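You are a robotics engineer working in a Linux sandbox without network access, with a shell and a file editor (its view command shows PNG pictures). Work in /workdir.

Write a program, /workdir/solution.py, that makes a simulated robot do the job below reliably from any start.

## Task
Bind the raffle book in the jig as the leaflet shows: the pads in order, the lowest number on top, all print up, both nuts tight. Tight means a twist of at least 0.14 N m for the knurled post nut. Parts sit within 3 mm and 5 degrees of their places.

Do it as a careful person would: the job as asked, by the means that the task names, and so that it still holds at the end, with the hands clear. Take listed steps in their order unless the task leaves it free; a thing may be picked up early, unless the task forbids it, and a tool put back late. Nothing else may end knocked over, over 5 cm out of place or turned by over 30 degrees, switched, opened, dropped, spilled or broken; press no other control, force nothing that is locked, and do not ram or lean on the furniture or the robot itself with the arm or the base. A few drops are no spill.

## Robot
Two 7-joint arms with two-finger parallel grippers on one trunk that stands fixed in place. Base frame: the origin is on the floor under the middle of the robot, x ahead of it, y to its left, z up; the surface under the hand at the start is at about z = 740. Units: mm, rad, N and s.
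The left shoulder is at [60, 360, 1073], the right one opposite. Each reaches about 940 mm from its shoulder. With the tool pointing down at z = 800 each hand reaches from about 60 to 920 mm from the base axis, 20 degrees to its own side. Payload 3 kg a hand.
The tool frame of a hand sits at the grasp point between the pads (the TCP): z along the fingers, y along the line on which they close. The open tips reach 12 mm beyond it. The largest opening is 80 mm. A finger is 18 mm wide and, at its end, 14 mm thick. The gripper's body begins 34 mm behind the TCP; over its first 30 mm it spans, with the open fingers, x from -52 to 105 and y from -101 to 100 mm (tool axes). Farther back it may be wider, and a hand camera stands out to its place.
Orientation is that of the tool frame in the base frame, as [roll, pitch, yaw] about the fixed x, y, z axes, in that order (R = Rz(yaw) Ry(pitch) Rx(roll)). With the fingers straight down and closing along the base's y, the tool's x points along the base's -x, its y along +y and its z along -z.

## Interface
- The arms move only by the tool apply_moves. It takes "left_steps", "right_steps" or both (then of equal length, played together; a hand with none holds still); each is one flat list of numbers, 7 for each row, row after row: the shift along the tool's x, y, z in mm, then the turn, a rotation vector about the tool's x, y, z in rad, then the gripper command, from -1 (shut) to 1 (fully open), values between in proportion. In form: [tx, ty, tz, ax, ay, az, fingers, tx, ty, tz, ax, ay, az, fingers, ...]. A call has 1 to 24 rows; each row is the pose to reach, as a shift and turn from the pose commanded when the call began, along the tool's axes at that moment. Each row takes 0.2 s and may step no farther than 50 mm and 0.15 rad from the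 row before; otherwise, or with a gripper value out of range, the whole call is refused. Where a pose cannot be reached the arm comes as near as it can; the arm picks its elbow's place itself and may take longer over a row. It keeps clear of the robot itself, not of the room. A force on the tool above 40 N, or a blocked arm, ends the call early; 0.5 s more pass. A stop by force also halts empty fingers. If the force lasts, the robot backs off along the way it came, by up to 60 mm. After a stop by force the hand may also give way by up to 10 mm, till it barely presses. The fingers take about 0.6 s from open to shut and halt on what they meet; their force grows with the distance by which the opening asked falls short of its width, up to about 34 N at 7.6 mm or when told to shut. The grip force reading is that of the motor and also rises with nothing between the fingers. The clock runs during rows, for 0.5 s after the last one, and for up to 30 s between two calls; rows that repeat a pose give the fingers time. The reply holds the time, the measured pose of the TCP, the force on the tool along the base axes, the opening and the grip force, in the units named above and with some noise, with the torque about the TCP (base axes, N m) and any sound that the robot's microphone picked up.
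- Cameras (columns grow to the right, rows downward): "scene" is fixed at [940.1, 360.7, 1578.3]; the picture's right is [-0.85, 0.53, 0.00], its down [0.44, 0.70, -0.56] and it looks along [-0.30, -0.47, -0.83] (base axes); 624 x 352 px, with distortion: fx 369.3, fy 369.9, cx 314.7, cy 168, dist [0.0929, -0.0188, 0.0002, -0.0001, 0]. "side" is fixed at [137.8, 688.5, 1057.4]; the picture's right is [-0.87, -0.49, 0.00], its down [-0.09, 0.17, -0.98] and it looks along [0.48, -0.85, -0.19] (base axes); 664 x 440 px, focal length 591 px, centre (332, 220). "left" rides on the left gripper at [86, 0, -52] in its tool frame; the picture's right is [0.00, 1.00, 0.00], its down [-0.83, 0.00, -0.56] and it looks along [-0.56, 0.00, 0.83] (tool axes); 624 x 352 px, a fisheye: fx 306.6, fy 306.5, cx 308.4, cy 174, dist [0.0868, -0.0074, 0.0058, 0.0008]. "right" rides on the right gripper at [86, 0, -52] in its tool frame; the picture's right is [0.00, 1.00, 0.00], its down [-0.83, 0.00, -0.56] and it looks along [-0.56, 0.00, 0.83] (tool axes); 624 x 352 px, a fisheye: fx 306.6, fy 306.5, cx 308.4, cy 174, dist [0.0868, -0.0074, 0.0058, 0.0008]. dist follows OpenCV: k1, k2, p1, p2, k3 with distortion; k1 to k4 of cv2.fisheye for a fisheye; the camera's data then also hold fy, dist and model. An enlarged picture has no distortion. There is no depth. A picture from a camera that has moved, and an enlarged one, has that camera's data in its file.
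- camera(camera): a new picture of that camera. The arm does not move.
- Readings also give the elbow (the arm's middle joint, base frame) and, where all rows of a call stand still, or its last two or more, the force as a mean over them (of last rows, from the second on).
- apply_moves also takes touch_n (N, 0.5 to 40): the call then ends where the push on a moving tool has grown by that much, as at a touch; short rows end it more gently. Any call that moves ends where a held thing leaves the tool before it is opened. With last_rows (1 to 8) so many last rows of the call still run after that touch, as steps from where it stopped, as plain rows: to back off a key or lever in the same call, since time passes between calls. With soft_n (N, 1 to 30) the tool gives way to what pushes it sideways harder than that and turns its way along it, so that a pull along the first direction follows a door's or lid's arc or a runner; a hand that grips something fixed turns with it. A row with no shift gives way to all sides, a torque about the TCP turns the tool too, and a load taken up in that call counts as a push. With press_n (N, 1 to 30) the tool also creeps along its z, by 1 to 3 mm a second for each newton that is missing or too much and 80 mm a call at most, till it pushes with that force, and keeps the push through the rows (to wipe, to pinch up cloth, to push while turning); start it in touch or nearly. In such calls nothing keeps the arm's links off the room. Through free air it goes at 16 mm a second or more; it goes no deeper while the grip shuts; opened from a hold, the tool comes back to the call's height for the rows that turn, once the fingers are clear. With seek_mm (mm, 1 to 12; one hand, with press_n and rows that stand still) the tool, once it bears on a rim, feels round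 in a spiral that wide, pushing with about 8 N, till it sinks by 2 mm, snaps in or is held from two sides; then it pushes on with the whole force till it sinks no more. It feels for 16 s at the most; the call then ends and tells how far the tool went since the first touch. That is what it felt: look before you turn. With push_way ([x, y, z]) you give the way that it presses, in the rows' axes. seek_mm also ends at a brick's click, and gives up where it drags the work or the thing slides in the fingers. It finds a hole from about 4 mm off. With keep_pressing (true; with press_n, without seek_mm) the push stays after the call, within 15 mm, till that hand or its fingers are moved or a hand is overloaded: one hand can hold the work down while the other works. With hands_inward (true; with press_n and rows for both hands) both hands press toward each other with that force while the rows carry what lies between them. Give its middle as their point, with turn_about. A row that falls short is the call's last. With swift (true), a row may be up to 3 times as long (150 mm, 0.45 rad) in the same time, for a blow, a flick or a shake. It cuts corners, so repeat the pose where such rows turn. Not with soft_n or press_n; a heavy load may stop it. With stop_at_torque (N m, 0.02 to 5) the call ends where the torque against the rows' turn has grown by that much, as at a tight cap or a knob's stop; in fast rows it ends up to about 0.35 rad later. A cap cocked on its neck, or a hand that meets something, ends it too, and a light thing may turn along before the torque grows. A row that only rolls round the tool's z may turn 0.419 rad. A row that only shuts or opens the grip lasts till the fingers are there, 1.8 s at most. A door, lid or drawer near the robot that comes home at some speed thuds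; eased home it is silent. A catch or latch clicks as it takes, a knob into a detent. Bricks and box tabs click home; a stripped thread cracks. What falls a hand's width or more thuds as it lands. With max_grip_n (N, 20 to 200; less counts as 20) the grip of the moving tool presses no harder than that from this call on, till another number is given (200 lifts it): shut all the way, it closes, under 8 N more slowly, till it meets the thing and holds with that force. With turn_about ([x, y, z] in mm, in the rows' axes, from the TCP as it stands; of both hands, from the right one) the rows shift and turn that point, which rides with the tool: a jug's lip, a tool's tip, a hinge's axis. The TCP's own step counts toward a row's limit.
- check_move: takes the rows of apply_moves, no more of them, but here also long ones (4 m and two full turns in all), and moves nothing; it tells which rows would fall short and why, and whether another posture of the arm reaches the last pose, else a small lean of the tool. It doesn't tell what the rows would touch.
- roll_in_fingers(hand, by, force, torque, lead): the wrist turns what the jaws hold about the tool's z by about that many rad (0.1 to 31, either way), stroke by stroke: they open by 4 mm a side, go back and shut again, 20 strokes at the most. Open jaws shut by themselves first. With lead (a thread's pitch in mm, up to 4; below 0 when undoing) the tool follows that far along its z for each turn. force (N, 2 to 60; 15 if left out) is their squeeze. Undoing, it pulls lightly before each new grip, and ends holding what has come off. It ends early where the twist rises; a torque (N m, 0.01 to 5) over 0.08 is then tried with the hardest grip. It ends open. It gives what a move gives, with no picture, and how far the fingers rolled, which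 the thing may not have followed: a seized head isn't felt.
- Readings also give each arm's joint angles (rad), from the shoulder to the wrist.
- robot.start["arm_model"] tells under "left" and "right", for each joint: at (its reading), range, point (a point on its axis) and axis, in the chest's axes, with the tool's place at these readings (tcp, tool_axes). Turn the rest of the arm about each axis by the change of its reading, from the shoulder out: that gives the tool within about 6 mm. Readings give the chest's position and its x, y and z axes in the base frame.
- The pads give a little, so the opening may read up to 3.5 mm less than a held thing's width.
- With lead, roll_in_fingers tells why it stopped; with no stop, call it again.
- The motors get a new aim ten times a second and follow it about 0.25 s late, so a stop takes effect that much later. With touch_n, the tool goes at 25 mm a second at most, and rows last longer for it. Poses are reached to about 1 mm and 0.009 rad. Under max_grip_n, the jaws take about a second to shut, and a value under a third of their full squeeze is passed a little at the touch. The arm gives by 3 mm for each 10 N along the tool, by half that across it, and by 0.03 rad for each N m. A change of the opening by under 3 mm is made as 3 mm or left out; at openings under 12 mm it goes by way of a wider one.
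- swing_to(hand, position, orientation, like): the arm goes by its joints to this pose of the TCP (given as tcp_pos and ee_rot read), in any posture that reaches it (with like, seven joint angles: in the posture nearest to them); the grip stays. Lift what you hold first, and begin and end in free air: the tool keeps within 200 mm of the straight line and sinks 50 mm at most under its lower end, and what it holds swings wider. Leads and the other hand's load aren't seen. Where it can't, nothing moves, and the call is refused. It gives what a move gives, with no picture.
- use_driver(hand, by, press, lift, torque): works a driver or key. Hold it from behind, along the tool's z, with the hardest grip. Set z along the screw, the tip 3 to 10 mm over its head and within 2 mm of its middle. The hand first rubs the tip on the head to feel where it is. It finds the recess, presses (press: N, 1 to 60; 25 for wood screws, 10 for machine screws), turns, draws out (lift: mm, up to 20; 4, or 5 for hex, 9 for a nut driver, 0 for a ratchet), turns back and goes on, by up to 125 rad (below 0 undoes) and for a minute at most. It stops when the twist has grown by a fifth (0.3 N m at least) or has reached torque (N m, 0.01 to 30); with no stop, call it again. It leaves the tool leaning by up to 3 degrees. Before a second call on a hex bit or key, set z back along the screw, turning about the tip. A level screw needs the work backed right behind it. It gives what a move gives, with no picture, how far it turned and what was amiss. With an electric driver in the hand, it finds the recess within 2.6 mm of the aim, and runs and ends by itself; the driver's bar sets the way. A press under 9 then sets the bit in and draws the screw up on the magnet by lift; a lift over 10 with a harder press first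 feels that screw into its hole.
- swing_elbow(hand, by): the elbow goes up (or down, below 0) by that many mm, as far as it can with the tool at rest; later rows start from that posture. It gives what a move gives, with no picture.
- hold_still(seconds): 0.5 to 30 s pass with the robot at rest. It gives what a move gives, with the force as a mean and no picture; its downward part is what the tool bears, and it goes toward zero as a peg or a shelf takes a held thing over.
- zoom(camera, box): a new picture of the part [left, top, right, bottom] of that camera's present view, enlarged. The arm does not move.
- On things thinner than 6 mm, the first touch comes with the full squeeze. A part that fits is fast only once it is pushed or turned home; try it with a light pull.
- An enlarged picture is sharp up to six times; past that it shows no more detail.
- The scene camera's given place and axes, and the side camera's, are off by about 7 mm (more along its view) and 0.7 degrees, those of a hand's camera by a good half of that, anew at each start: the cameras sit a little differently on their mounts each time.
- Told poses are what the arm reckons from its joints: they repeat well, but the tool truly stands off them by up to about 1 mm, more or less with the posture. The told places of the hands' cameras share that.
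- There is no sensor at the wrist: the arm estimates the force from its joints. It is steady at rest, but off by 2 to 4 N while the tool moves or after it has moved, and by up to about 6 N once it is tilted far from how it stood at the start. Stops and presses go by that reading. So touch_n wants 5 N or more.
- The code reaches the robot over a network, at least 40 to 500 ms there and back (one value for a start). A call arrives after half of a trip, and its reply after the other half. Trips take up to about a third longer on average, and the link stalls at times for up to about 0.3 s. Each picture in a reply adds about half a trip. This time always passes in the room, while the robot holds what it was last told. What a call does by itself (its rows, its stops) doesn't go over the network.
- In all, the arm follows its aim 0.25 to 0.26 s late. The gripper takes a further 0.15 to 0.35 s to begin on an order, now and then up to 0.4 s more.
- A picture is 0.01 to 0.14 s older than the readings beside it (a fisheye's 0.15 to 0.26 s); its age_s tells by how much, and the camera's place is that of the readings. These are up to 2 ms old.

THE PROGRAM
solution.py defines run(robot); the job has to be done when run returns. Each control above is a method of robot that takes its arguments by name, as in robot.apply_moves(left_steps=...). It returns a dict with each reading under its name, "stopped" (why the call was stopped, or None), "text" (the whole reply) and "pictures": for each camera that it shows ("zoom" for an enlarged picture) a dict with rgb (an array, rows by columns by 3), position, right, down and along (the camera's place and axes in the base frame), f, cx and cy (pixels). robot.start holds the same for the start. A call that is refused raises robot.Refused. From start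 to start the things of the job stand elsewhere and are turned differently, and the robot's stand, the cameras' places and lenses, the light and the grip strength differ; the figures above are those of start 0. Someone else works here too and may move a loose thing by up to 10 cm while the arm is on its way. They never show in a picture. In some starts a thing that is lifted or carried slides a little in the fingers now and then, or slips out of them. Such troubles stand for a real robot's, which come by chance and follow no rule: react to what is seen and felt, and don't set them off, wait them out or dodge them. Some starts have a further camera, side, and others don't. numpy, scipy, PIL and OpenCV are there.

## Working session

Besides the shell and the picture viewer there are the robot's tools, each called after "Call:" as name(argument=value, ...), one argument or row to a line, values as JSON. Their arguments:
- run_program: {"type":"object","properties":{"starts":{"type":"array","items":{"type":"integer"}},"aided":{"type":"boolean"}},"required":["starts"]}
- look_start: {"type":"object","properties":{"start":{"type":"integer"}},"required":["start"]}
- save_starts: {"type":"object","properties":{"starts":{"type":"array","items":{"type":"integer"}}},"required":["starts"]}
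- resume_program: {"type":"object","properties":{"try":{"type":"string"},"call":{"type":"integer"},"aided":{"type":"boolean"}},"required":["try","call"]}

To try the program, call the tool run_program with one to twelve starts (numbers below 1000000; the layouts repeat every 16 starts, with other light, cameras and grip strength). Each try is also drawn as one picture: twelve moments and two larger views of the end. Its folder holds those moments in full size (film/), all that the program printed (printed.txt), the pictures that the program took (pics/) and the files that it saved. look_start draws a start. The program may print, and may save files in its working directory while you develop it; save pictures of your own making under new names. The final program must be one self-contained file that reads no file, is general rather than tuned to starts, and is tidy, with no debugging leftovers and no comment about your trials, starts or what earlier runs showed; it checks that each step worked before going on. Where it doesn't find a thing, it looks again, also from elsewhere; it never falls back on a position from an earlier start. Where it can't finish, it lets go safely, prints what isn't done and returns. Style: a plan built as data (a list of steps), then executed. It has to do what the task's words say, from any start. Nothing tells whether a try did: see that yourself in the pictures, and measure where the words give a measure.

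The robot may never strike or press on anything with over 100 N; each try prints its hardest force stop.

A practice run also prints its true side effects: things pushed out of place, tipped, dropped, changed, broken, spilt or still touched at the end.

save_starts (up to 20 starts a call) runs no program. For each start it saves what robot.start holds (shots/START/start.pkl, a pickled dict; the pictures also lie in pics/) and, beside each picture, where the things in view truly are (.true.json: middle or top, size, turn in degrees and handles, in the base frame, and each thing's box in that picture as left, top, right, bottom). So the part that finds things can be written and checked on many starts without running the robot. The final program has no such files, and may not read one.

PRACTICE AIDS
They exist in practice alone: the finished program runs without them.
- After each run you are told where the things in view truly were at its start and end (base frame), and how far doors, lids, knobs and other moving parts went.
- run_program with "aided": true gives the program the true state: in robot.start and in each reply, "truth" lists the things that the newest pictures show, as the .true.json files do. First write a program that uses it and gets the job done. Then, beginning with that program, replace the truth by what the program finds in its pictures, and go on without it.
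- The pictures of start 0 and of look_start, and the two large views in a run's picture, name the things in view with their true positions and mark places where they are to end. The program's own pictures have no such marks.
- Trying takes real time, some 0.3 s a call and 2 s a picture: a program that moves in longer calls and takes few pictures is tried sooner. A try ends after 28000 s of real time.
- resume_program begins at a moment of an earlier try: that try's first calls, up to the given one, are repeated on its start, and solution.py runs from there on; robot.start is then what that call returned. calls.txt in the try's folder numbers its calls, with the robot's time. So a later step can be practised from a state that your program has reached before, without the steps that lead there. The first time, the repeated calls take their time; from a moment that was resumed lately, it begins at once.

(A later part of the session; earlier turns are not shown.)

```bash
cd /workdir; cat > base.py <<'EOF'
import numpy as np, cv2, pickle, math
from scipy.spatial.transform import Rotation as Rot
def down(yaw):
    return Rot.from_euler('z',yaw).as_matrix()@np.diag([-1.,1.,-1.])
class Arm:
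    def __init__(s,robot,side):
        s.r=robot; s.side=side; st=robot.start
        s.p=np.array(st[side+'_tcp_pos'],float); s.R=Rot.from_euler('xyz',st[side+'_ee_rot']).as_matrix(); s.g=1.0
        s.last=st
    def read(s,rep):
        s.last=rep
        return np.array(rep[s.side+'_tcp_pos'],float),Rot.from_euler('xyz',rep[s.side+'_ee_rot']).as_matrix()
    def go(s,p,R=None,g=None,step=40,hold=0,**kw):
        R=s.R if R is None else R
        if g is not None: s.g=g
        p=np.array(p,float)
        while True:
            d=s.R.T@(p-s.p); w=Rot.from_matrix(s.R.T@R).as_rotvec()
            n=max(1,math.ceil(np.linalg.norm(d)/step),math.ceil(np.linalg.norm(w)/0.14))
            m=min(n,24-hold)
            rows=[]
            for i in list(range(1,m+1))+[m]*hold: rows+=[*(d*i/n),*(w*i/n),s.g]
            rep=s.r.apply_moves(**{s.side+'_steps':[float(v) for v in rows]},**kw)
            s.p=s.p+s.R@d*m/n; s.R=s.R@Rot.from_rotvec(w*m/n).as_matrix()
            pp,RR=s.read(rep)
            if rep['stopped']:
                s.p,s.R=pp,RR; return rep
            if m==n: return rep
EOF
cat base.py > solution.py; cat >> solution.py <<'EOF'
def run(robot):
    R=Arm(robot,'right'); L=Arm(robot,'left')
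    rep=R.go([640,-120,1000],down(0)@Rot.from_rotvec([0,-0.6,0]).as_matrix())
    print(rep['text']); print(list(rep), list(rep['pictures']))
    rep=robot.camera(camera='right'); print(rep['text'])
    for box in ([150,30,470,300],[160,30,320,160],[310,30,470,160],[160,150,320,280],[310,150,470,280]):
        rep=robot.zoom(camera='right',box=box); z=rep['pictures']['zoom']; print(rep['text'],{k:(v if k!='rgb' else v.shape) for k,v in z.items()})
    for box in ([30,120,280,310],):
        rep=robot.zoom(camera='side',box=box)
    rep=R.go([620,-130,900],down(0)@Rot.from_rotvec([0,0.59,0]).as_matrix()); print(rep['text'])
    rep=robot.zoom(camera='right',box=[100,50,520,300])
    rep=robot.zoom(camera='side',box=[250,230,480,350])
EOF
```

```text
(no output)
```

Call:
run_program(
  starts=[0],
  aided=true,
)

```text
start 0: the program ran to its end; ended at 7 s after 11 calls; force stops 0; side effects: none; picture: runs/002_start0/film.png
truly, at the start (base frame, mm): back board with posts middle [462.0, -140.0, 777.0], turned 177.0 degrees; orange ticket pad middle [520.0, -386.0, 756.0], turned -78.0 degrees; blue ticket pad middle [719.0, 139.0, 756.0], turned -113.0 degrees; green ticket pad middle [434.0, -402.0, 756.0], turned -78.0 degrees; pink ticket pad middle [638.0, 170.0, 756.0], turned -109.0 degrees; yellow ticket pad middle [605.0, -370.0, 756.0], turned -81.0 degrees; white ticket pad middle [801.0, 108.0, 756.0], turned -110.0 degrees; lettered cover board middle [690.0, -353.0, 754.0], turned -79.0 degrees; clamp strip middle [786.0, -100.0, 754.0], turned -88.0 degrees; knurled post nut middle [692.0, -114.0, 746.0], turned 129.0 degrees; knurled post nut middle [717.0, -21.0, 746.0], turned 77.0 degrees; pad rest middle [562.0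, -378.0, 746.0], turned -79.0 degrees; pad rest middle [678.0, 155.0, 746.0], turned -111.0 degrees; strip rest middle [786.0, -100.0, 746.0], turned -88.0 degrees
truly, at the end (base frame, mm): back board with posts middle [462.0, -140.0, 777.0], turned 177.0 degrees; orange ticket pad middle [520.0, -386.0, 756.0], turned -78.0 degrees; blue ticket pad middle [719.0, 139.0, 756.0], turned -113.0 degrees; green ticket pad middle [434.0, -402.0, 756.0], turned -78.0 degrees; pink ticket pad middle [638.0, 170.0, 756.0], turned -109.0 degrees; yellow ticket pad middle [605.0, -370.0, 756.0], turned -81.0 degrees; white ticket pad middle [801.0, 108.0, 756.0], turned -110.0 degrees; lettered cover board middle [690.0, -353.0, 754.0], turned -79.0 degrees; clamp strip middle [786.0, -100.0, 754.0], turned -88.0 degrees; knurled post nut middle [692.0, -114.0, 746.0], turned 129.0 degrees; knurled post nut middle [717.0, -21.0, 746.0], turned 77.0 degrees; strip rest middle [786.0, -100.0, 746.0], turned -88.0 degrees; pad rest middle [562.0, -378.0, 746.0], turned -79.0 degrees; pad rest middle [678.0, 155.0, 746.0], turned -111.0 degrees; leaflet middle [974.0, -120.0, 873.0], turned -90.0 degrees
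ht_contact_force', 'right_ft_torque', 'right_width', 'right_grasp_force', 'right_joint angles', 'right_elbow', "right joints allow a turn about the tool's z of", 'chest position', 'chest axes', 'truth', 'pictures'] []
taken
1.71 times; it has an f, cx and cy of its own {'position': array([ 539.2, -118.7,  995.1]), 'right': array([ 0.0032,  1.    , -0.0013]), 'down': array([0.371 , 0.    , 0.9287]), 'along': array([ 0.9287, -0.0035, -0.371 ]), 'f': 523.3, 'cx': 308.2, 'cy': 331.3, 'age_s': 0.234, 'rgb': (624, 624, 3)}
3.47 times; it has an f, cx and cy of its own {'position': array([ 539.2, -118.7,  995.1]), 'right': array([ 0.0032,  1.    , -0.0013]), 'down': array([ 3.710e-01, -1.000e-04,  9.287e-01]), 'along': array([ 0.9287, -0.0035, -0.371 ]), 'f': 1062.9, 'cx': 581.1, 'cy': 618.1, 'age_s': 0.237, 'rgb': (624, 624, 3)}
3.40 times; it has an f, cx and cy of its own {'position': array([ 539.2, -118.7,  995.1]), 'right': array([ 0.0032,  1.    , -0.0014]), 'down': array([0.371 , 0.    , 0.9287]), 'along': array([ 0.9287, -0.0035, -0.371 ]), 'f': 1043.8, 'cx': -5.8, 'cy': 616.2, 'age_s': 0.244, 'rgb': (624, 624, 3)}
3.57 times; it has an f, cx and cy of its own {'position': array([ 539.2, -118.7,  995.1]), 'right': array([ 0.0032,  1.    , -0.0014]), 'down': array([0.371 , 0.    , 0.9287]), 'along': array([ 0.9287, -0.0036, -0.371 ]), 'f': 1094.6, 'cx': 581.2, 'cy': 149.5, 'age_s': 0.227, 'rgb': (624, 624, 3)}
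3.51 times; it has an f, cx and cy of its own {'position': array([ 539.2, -118.7,  995.1]), 'right': array([ 0.0032,  1.    , -0.0014]), 'down': array([0.371 , 0.    , 0.9287]), 'along': array([ 0.9287, -0.0036, -0.371 ]), 'f': 1075.2, 'cx': -6.0, 'cy': 150.7, 'age_s': 0.253, 'rgb': (624, 624, 3)}
t: 6.2
left_tcp_pos: [588.0, 295.0, 1033.1]
left_ee_rot: [-3.141, 0.001, 3.142]
left_contact_force: [0.1, -0.6, 0.9]
left_ft_torque: [0.32, 0.15, 0.06]
left_width: 79.9
left_grasp_force: 0.0
left_joint angles: [0.084, -0.007, 0.038, 2.18, 0.0, 0.967, 0.122]
left_elbow: [139.7, 350.0, 1390.0]
right_tcp_pos: [620.0, -129.6, 900.7]
right_ee_rot: [3.141, -0.586, 3.141]
right_contact_force: [0.8, 1.1, 0.0]
right_ft_torque: [0.06, 0.06, -0.16]
right_width: 79.9
right_grasp_force: 0.2
right_joint angles: [0.12, 0.737, 0.279, 1.424, 0.023, 1.552, 0.375]
right_elbow: [326.0, -304.9, 1253.9]
right joints allow a turn about the tool's z of: [1.92, -4.538]
chest position: [0.3, -0.1, 1073.2]
chest axes: [[1.0, 0.0, -0.0001], [0.0, 1.0, 0.0001], [0.0001, -0.0001, 1.0]]
```

```bash
cd /workdir; ls -R runs/002_start0; cat runs/002_start0/printed.txt | head -60; cat runs/002_start0/calls.txt
```

```text
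runs/002_start0:
calls.txt
film
film.png
pics
printed.txt
solution.py

runs/002_start0/film:
00_0s.png
01_0s.png
02_0s.png
03_6s.png
04_6s.png
05_6s.png
06_6s.png
07_6s.png
08_6s.png
09_7s.png
10_7s.png
11_7s.png

runs/002_start0/pics:
000_left.json
000_left.png
000_right.json
000_right.png
000_scene.json
000_scene.png
000_side.json
000_side.png
002_right.json
002_right.png
003_zoom.json
003_zoom.png
004_zoom.json
004_zoom.png
005_zoom.json
005_zoom.png
006_zoom.json
006_zoom.png
007_zoom.json
007_zoom.png
008_zoom.json
008_zoom.png
011_zoom.json
011_zoom.png
012_zoom.json
012_zoom.png
t: 1.8
left_tcp_pos: [587.9, 295.4, 1033.2]
left_ee_rot: [-3.141, 0.001, 3.142]
left_contact_force: [0.4, -1.3, -1.0]
left_ft_torque: [0.17, 0.13, 0.0]
left_width: 79.9
left_grasp_force: 0.0
left_joint angles: [0.084, -0.007, 0.038, 2.18, 0.0, 0.967, 0.122]
left_elbow: [139.7, 350.0, 1390.0]
right_tcp_pos: [640.3, -119.1, 1000.4]
right_ee_rot: [-3.14, 0.595, 3.14]
right_contact_force: [1.3, -0.6, 0.1]
right_ft_torque: [0.04, -0.01, 0.2]
right_width: 79.9
right_grasp_force: 0.2
right_joint angles: [0.307, 0.173, 0.056, 2.204, -0.826, 0.29, 1.107]
right_elbow: [188.0, -313.8, 1370.0]
right joints allow a turn about the tool's z of: [1.047, -4.887]
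chest position: [0.2, 0.1, 1073.2]
chest axes: [[1.0, 0.0001, -0.0001], [-0.0001, 1.0, -0.0001], [0.0001, 0.0001, 1.0]]
['stopped', 'text', 't', 'left_tcp_pos', 'left_ee_rot', 'left_contact_force', 'left_ft_torque', 'left_width', 'left_grasp_force', 'left_joint angles', 'left_elbow', 'right_tcp_pos', 'right_ee_rot', 'right_contact_force', 'right_ft_torque', 'right_width', 'right_grasp_force', 'right_joint angles', 'right_elbow', "right joints allow a turn about the tool's z of", 'chest position', 'chest axes', 'truth', 'pictures'] []
taken
1.71 times; it has an f, cx and cy of its own {'position': array([ 539.2, -118.7,  995.1]), 'right': array([ 0.0032,  1.    , -0.0013]), 'down': array([0.371 , 0.    , 0.9287]), 'along': array([ 0.9287, -0.0035, -0.371 ]), 'f': 523.3, 'cx': 308.2, 'cy': 331.3, 'age_s': 0.234, 'rgb': (624, 624, 3)}
3.47 times; it has an f, cx and cy of its own {'position': array([ 539.2, -118.7,  995.1]), 'right': array([ 0.0032,  1.    , -0.0013]), 'down': array([ 3.710e-01, -1.000e-04,  9.287e-01]), 'along': array([ 0.9287, -0.0035, -0.371 ]), 'f': 1062.9, 'cx': 581.1, 'cy': 618.1, 'age_s': 0.237, 'rgb': (624, 624, 3)}
3.40 times; it has an f, cx and cy of its own {'position': array([ 539.2, -118.7,  995.1]), 'right': array([ 0.0032,  1.    , -0.0014]), 'down': array([0.371 , 0.    , 0.9287]), 'along': array([ 0.9287, -0.0035, -0.371 ]), 'f': 1043.8, 'cx': -5.8, 'cy': 616.2, 'age_s': 0.244, 'rgb': (624, 624, 3)}
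3.57 times; it has an f, cx and cy of its own {'position': array([ 539.2, -118.7,  995.1]), 'right': array([ 0.0032,  1.    , -0.0014]), 'down': array([0.371 , 0.    , 0.9287]), 'along': array([ 0.9287, -0.0036, -0.371 ]), 'f': 1094.6, 'cx': 581.2, 'cy': 149.5, 'age_s': 0.227, 'rgb': (624, 624, 3)}
3.51 times; it has an f, cx and cy of its own {'position': array([ 539.2, -118.7,  995.1]), 'right': array([ 0.0032,  1.    , -0.0014]), 'down': array([0.371 , 0.    , 0.9287]), 'along': array([ 0.9287, -0.0036, -0.371 ]), 'f': 1075.2, 'cx': -6.0, 'cy': 150.7, 'age_s': 0.253, 'rgb': (624, 624, 3)}
t: 6.2
left_tcp_pos: [588.0, 295.0, 1033.1]
left_ee_rot: [-3.141, 0.001, 3.142]
left_contact_force: [0.1, -0.6, 0.9]
left_ft_torque: [0.32, 0.15, 0.06]
left_width: 79.9
left_grasp_force: 0.0
left_joint angles: [0.084, -0.007, 0.038, 2.18, 0.0, 0.967, 0.122]
left_elbow: [139.7, 350.0, 1390.0]
right_tcp_pos: [620.0, -129.6, 900.7]
right_ee_rot: [3.141, -0.586, 3.141]
right_contact_force: [0.8, 1.1, 0.0]
right_ft_torque: [0.06, 0.06, -0.16]
right_width: 79.9
right_grasp_force: 0.2
right_joint angles: [0.12, 0.737, 0.279, 1.424, 0.023, 1.552, 0.375]
right_elbow: [326.0, -304.9, 1253.9]
right joints allow a turn about the tool's z of: [1.92, -4.538]
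chest position: [0.3, -0.1, 1073.2]
chest axes: [[1.0, 0.0, -0.0001], [0.0, 1.0, 0.0001], [0.0001, -0.0001, 1.0]]
1 1.8 s apply_moves
2 1.9 s camera
3 2.2 s zoom
4 2.5 s zoom
5 2.7 s zoom
6 3.0 s zoom
7 3.2 s zoom
8 3.5 s zoom
9 6.2 s apply_moves
10 6.3 s zoom
11 6.6 s zoom
```

```bash
cd /workdir; python3 -c "
import cv2,numpy as np
P='runs/002_start0/pics/'
r=lambda n:cv2.imread(P+n)[::-1,::-1]
cv2.imwrite('v/a.png',np.vstack([np.hstack([r('007_zoom.png'),r('006_zoom.png')]),np.hstack([r('005_zoom.png'),r('004_zoom.png')])]))
cv2.imwrite('v/b.png',r('003_zoom.png'))
"
```

```text
(no output)
```

View /workdir/v/a.png

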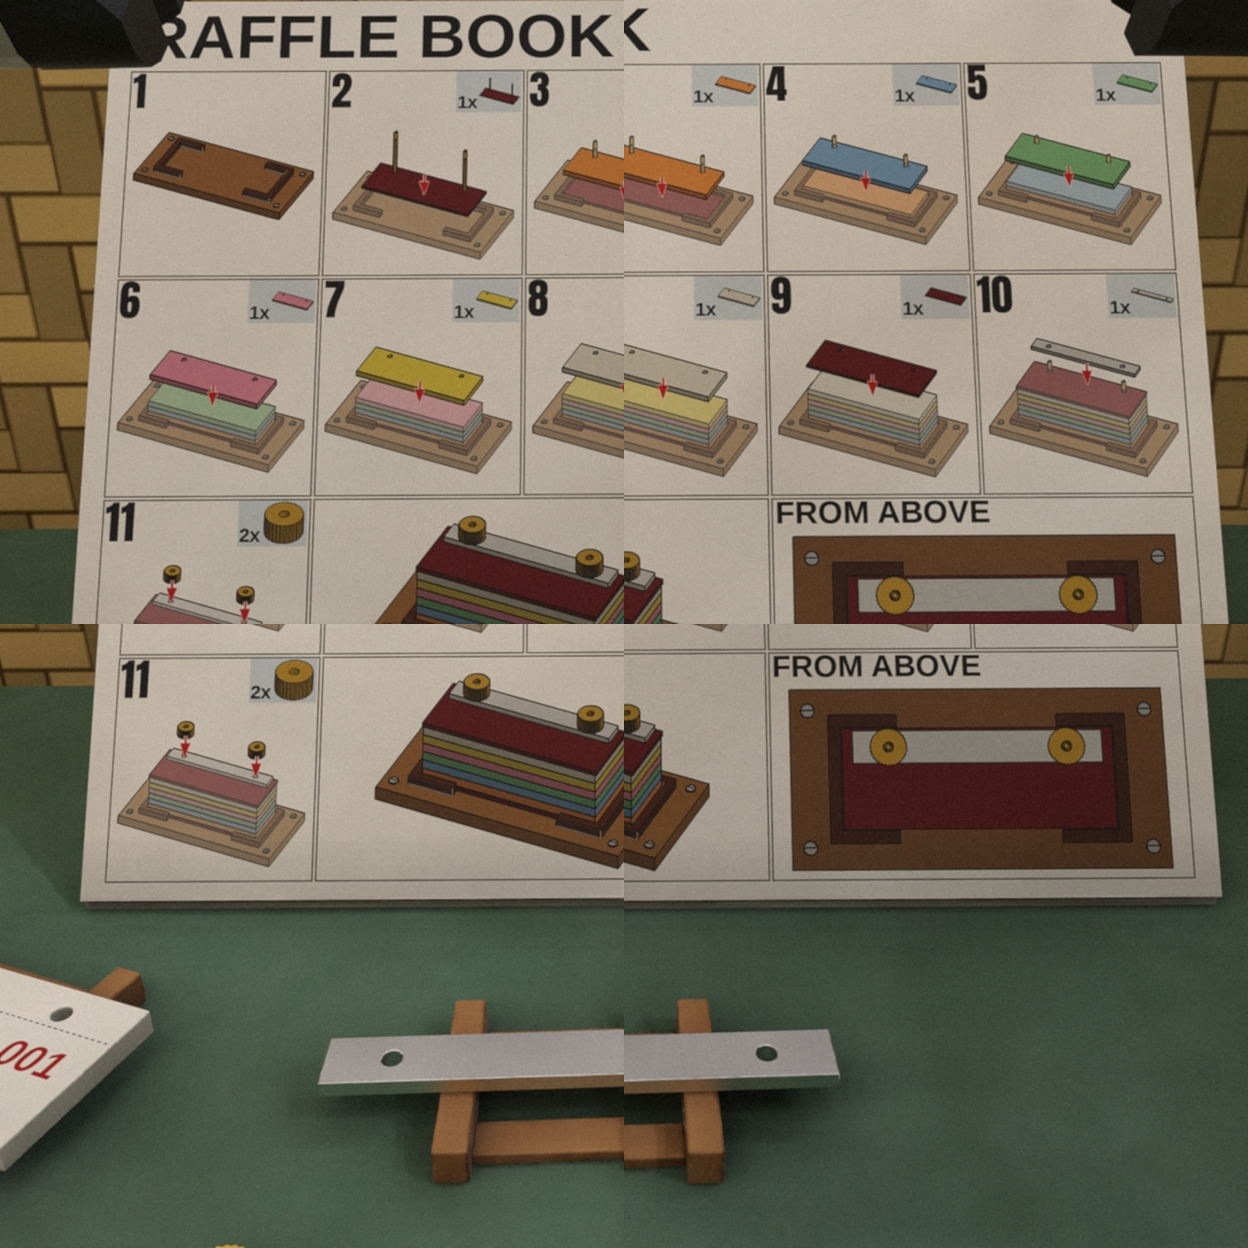

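View /workdir/runs/002_start0/pics/008_zoom.png

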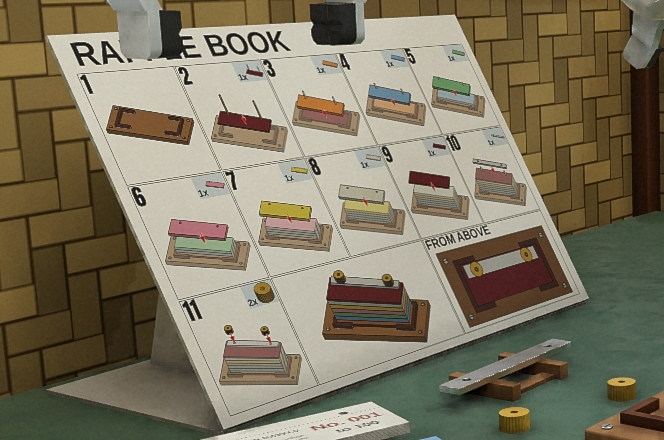

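View /workdir/runs/002_start0/pics/011_zoom.png

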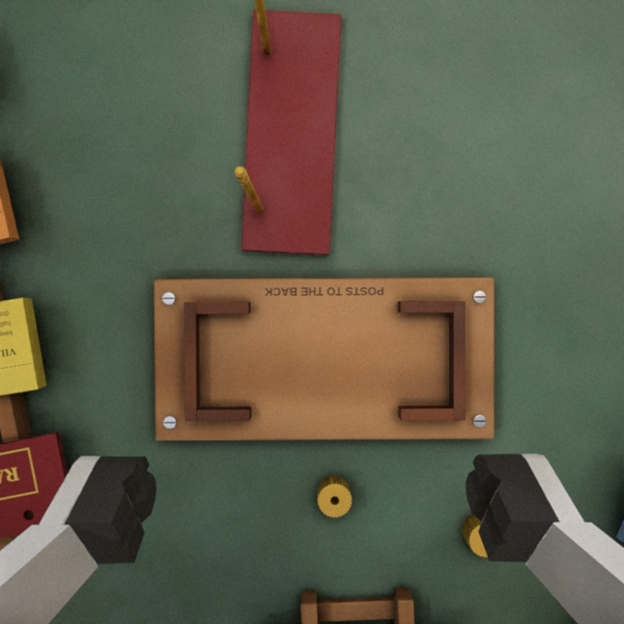

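View /workdir/runs/002_start0/film.png

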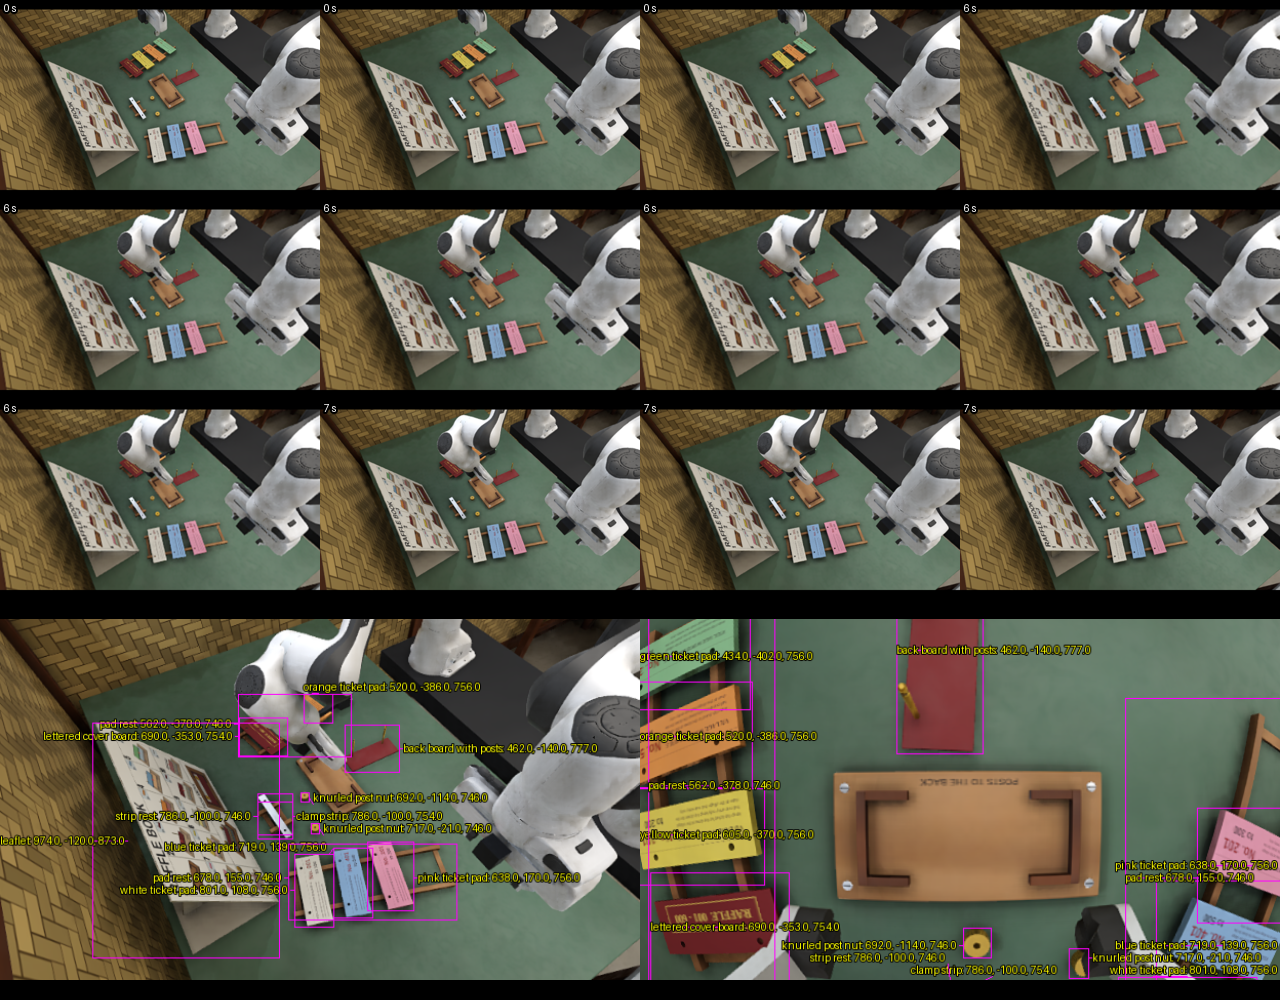

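```bash
cd /workdir; cat >> base.py <<'EOF'
def ry(a): return Rot.from_rotvec([0,a,0]).as_matrix()
def rx(a): return Rot.from_rotvec([a,0,0]).as_matrix()
CAM=np.array([86.,0,-52])
def lookpose(target,dist,yaw,tilt):
    R=down(yaw)@ry(tilt)
    al=R@np.array([-0.561,0,0.828])
    return np.array(target)-al*dist-R@CAM,R
LOG=[]
def keep(rep,tag,side):
    z=list(rep['pictures'].values())[0]
    LOG.append(dict(tag=tag,pic=z,p=rep[side+'_tcp_pos'],r=rep[side+'_ee_rot'],side=side,truth=rep.get('truth')))
EOF
cat base.py > solution.py; cat >> solution.py <<'EOF'
def run(robot):
    R=Arm(robot,'right'); L=Arm(robot,'left')
    def z(tag,box,cam='right'):
        keep(robot.zoom(camera=cam,box=box),tag,cam if cam in('left','right') else 'right')
    J=[600,-122,752]
    for yaw,tilt,d in ((0,0.59,270),(0,0.1,270),(1.57,0.3,270),(-1.2,0.3,270),(0.8,0.59,330)):
        rep=R.go(*lookpose(J,d,yaw,tilt),hold=2); print(rep['right_tcp_pos'],rep['right_ee_rot'],R.p,rep['stopped'])
        z('jig',[158,24,458,324])
    for yaw,tilt,d in ((1.57,0.2,230),(0,0.3,250)):
        rep=R.go(*lookpose([462,-140,775],d,yaw,tilt),hold=2); print(rep['right_tcp_pos'],rep['right_ee_rot'],R.p,rep['stopped'])
        z('board',[158,24,458,324])
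    for t in ([605,-370,760],[690,-353,756],[740,-90,757]):
        rep=R.go(*lookpose(t,200,0,0.3),hold=2); print(rep['right_tcp_pos'],rep['right_ee_rot'],R.p,rep['stopped'])
        z('pad',[158,24,458,324])
    # gripper seen from the side camera
    for yaw in (0.515,0.515+1.571,0.515-1.571):
        rep=L.go([400,225,960],down(yaw),hold=2); print(rep['left_tcp_pos'],rep['left_ee_rot'],rep['stopped'])
        keep(robot.zoom(camera='side',box=[170,40,500,260]),'hand','left')
    pickle.dump(LOG,open('log.pkl','wb'))
EOF
```

```text
(no output)
```

Call:
run_program(
  starts=[0],
  aided=true,
)

```text
start 0: the program crashed; ended at 2 s after 2 calls; force stops 0; side effects: none; picture: runs/003_start0/film.png
truly, at the start (base frame, mm): back board with posts middle [462.0, -140.0, 777.0], turned 177.0 degrees; orange ticket pad middle [520.0, -386.0, 756.0], turned -78.0 degrees; blue ticket pad middle [719.0, 139.0, 756.0], turned -113.0 degrees; green ticket pad middle [434.0, -402.0, 756.0], turned -78.0 degrees; pink ticket pad middle [638.0, 170.0, 756.0], turned -109.0 degrees; yellow ticket pad middle [605.0, -370.0, 756.0], turned -81.0 degrees; white ticket pad middle [801.0, 108.0, 756.0], turned -110.0 degrees; lettered cover board middle [690.0, -353.0, 754.0], turned -79.0 degrees; clamp strip middle [786.0, -100.0, 754.0], turned -88.0 degrees; knurled post nut middle [692.0, -114.0, 746.0], turned 129.0 degrees; knurled post nut middle [717.0, -21.0, 746.0], turned 77.0 degrees; pad rest middle [562.0, -378.0, 746.0], turned -79.0 degrees; pad rest middle [678.0, 155.0, 746.0], turned -111.0 degrees; strip rest middle [786.0, -100.0, 746.0], turned -88.0 degrees
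truly, at the end (base frame, mm): back board with posts middle [462.0, -140.0, 777.0], turned 177.0 degrees; orange ticket pad middle [520.0, -386.0, 756.0], turned -78.0 degrees; blue ticket pad middle [719.0, 139.0, 756.0], turned -113.0 degrees; green ticket pad middle [434.0, -402.0, 756.0], turned -78.0 degrees; pink ticket pad middle [638.0, 170.0, 756.0], turned -109.0 degrees; yellow ticket pad middle [605.0, -370.0, 756.0], turned -81.0 degrees; white ticket pad middle [801.0, 108.0, 756.0], turned -110.0 degrees; lettered cover board middle [690.0, -353.0, 754.0], turned -79.0 degrees; clamp strip middle [786.0, -100.0, 754.0], turned -88.0 degrees; knurled post nut middle [692.0, -114.0, 746.0], turned 129.0 degrees; knurled post nut middle [717.0, -21.0, 746.0], turned 77.0 degrees; strip rest middle [786.0, -100.0, 746.0], turned -88.0 degrees; pad rest middle [562.0, -378.0, 746.0], turned -79.0 degrees; pad rest middle [678.0, 155.0, 746.0], turned -111.0 degrees; leaflet middle [974.0, -120.0, 873.0], turned -90.0 degrees
[641.5, -121.7, 930.8] [-3.138, -0.588, 3.138] [ 641.04761083 -122.          930.98113908] None
Traceback (most recent call last):
  File "solution.py", line 47, in run
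    z('jig',[158,24,458,324])
    ~^^^^^^^^^^^^^^^^^^^^^^^^
  File "solution.py", line 43, in z
    keep(robot.zoom(camera=cam,box=box),tag,cam if cam in('left','right') else 'right')
    ~~~~^^^^^^^^^^^^^^^^^^^^^^^^^^^^^^^^^^^^^^^^^^^^^^^^^^^^^^^^^^^^^^^^^^^^^^^^^^^^^^^
  File "solution.py", line 39, in keep
    LOG.append(dict(tag=tag,pic=z,p=rep[side+'_tcp_pos'],r=rep[side+'_ee_rot'],side=side,truth=rep.get('truth')))
                                    ~~~^^^^^^^^^^^^^^^^^
KeyError: 'right_tcp_pos'
```

```bash
cd /workdir; python3 - <<'EOF'
for f in ('base.py','solution.py'):
    s=open(f).read()
    s=s.replace("s.last=rep\n","s.last=rep; LAST[0]=rep\n").replace("class Arm:","LAST=[None]\nclass Arm:")
    s=s.replace("p=rep[side+'_tcp_pos'],r=rep[side+'_ee_rot']","p=LAST[0][side+'_tcp_pos'],r=LAST[0][side+'_ee_rot'],q=LAST[0][side+'_joint angles']")
    open(f,'w').write(s)
EOF
```

```text
(no output)
```

Call:
run_program(
  starts=[0],
  aided=true,
)

```text
start 0: the program ran to its end; ended at 41 s after 27 calls; force stops 0; side effects: none; picture: runs/004_start0/film.png
truly, at the start (base frame, mm): back board with posts middle [462.0, -140.0, 777.0], turned 177.0 degrees; orange ticket pad middle [520.0, -386.0, 756.0], turned -78.0 degrees; blue ticket pad middle [719.0, 139.0, 756.0], turned -113.0 degrees; green ticket pad middle [434.0, -402.0, 756.0], turned -78.0 degrees; pink ticket pad middle [638.0, 170.0, 756.0], turned -109.0 degrees; yellow ticket pad middle [605.0, -370.0, 756.0], turned -81.0 degrees; white ticket pad middle [801.0, 108.0, 756.0], turned -110.0 degrees; lettered cover board middle [690.0, -353.0, 754.0], turned -79.0 degrees; clamp strip middle [786.0, -100.0, 754.0], turned -88.0 degrees; knurled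 post nut middle [692.0, -114.0, 746.0], turned 129.0 degrees; knurled post nut middle [717.0, -21.0, 746.0], turned 77.0 degrees; pad rest middle [562.0, -378.0, 746.0], turned -79.0 degrees; pad rest middle [678.0, 155.0, 746.0], turned -111.0 degrees; strip rest middle [786.0, -100.0, 746.0], turned -88.0 degrees
truly, at the end (base frame, mm): back board with posts middle [462.0, -140.0, 777.0], turned 177.0 degrees; orange ticket pad middle [520.0, -386.0, 756.0], turned -78.0 degrees; blue ticket pad middle [719.0, 139.0, 756.0], turned -113.0 degrees; green ticket pad middle [434.0, -402.0, 756.0], turned -78.0 degrees; pink ticket pad middle [638.0, 170.0, 756.0], turned -109.0 degrees; yellow ticket pad middle [605.0, -370.0, 756.0], turned -81.0 degrees; white ticket pad middle [801.0, 108.0, 756.0], turned -110.0 degrees; lettered cover board middle [690.0, -353.0, 754.0], turned -79.0 degrees; clamp strip middle [786.0, -100.0, 754.0], turned -88.0 degrees; knurled post nut middle [692.0, -114.0, 746.0], turned 129.0 degrees; knurled post nut middle [717.0, -21.0, 746.0], turned 77.0 degrees; strip rest middle [786.0, -100.0, 746.0], turned -88.0 degrees; leaflet middle [974.0, -120.0, 873.0], turned -90.0 degrees; pad rest middle [678.0, 155.0, 746.0], turned -111.0 degrees; pad rest middle [562.0, -378.0, 746.0], turned -79.0 degrees
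[641.5, -121.7, 930.8] [-3.138, -0.588, 3.138] [ 641.04761083 -122.          930.98113908] None
[551.6, -121.9, 929.7] [3.14, -0.098, 3.138] [ 551.98449826 -122.          929.23900838] None
[600.0, -134.0, 935.2] [3.14, -0.302, -1.571] [ 599.99056637 -133.84642953  935.245236  ] None
[595.9, -110.5, 935.3] [-3.14, -0.298, 1.939] [ 595.70735304 -110.95866115  935.245236  ] None
[628.8, -92.9, 991.3] [3.142, -0.59, -2.342] [628.36861749 -92.79057763 990.98938405] None
[461.6, -154.2, 919.6] [-3.138, -0.199, -1.572] [ 461.9883191  -154.66847804  919.22915834] None
[456.2, -139.7, 939.5] [3.14, -0.297, -3.14] [ 455.9786275  -140.          939.10912703] None
[613.0, -370.0, 876.8] [3.142, -0.297, -3.14] [ 613.54127946 -370.          876.26885458] None
[698.5, -352.9, 872.2] [3.142, -0.297, -3.14] [ 698.54127946 -353.          872.26885458] None
[748.9, -89.5, 873.1] [3.142, -0.297, -3.14] [748.54127946 -90.         873.26885458] None
[399.6, 225.7, 959.5] [-3.14, 0.005, -2.625] None
[399.9, 225.7, 959.9] [3.14, 0.0, -1.056] None
[400.7, 227.1, 960.4] [-3.142, 0.002, -0.487] None
```

```bash
cd /workdir; cat > mont.py <<'EOF'
import sys,glob,cv2,numpy as np
def mont(ims,cols,out):
    h=max(i.shape[0] for i in ims); w=max(i.shape[1] for i in ims)
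    rows=(len(ims)+cols-1)//cols
    M=np.zeros((rows*h,min(cols,len(ims))*w,3),np.uint8)
    for k,i in enumerate(ims): M[k//cols*h:k//cols*h+i.shape[0],k%cols*w:k%cols*w+i.shape[1]]=i
    cv2.imwrite(out,M)
if __name__=='__main__':
    out=sys.argv[1]; cols=int(sys.argv[2]); ims=[]
    for f in sys.argv[3:]:
        i=cv2.imread(f); cv2.putText(i,f.split('/')[-1][:-4],(4,14),0,0.5,(255,255,0),1); ims.append(i)
    mont(ims,cols,out)
EOF
F=(runs/004_start0/pics/*zoom.png); python3 mont.py v/a.png 3 ${F[@]:0:6};  python3 mont.py v/b.png 2 ${F[@]:6:4}; python3 mont.py v/c.png 3 ${F[@]:10:3}
```

```text
(no output)
```

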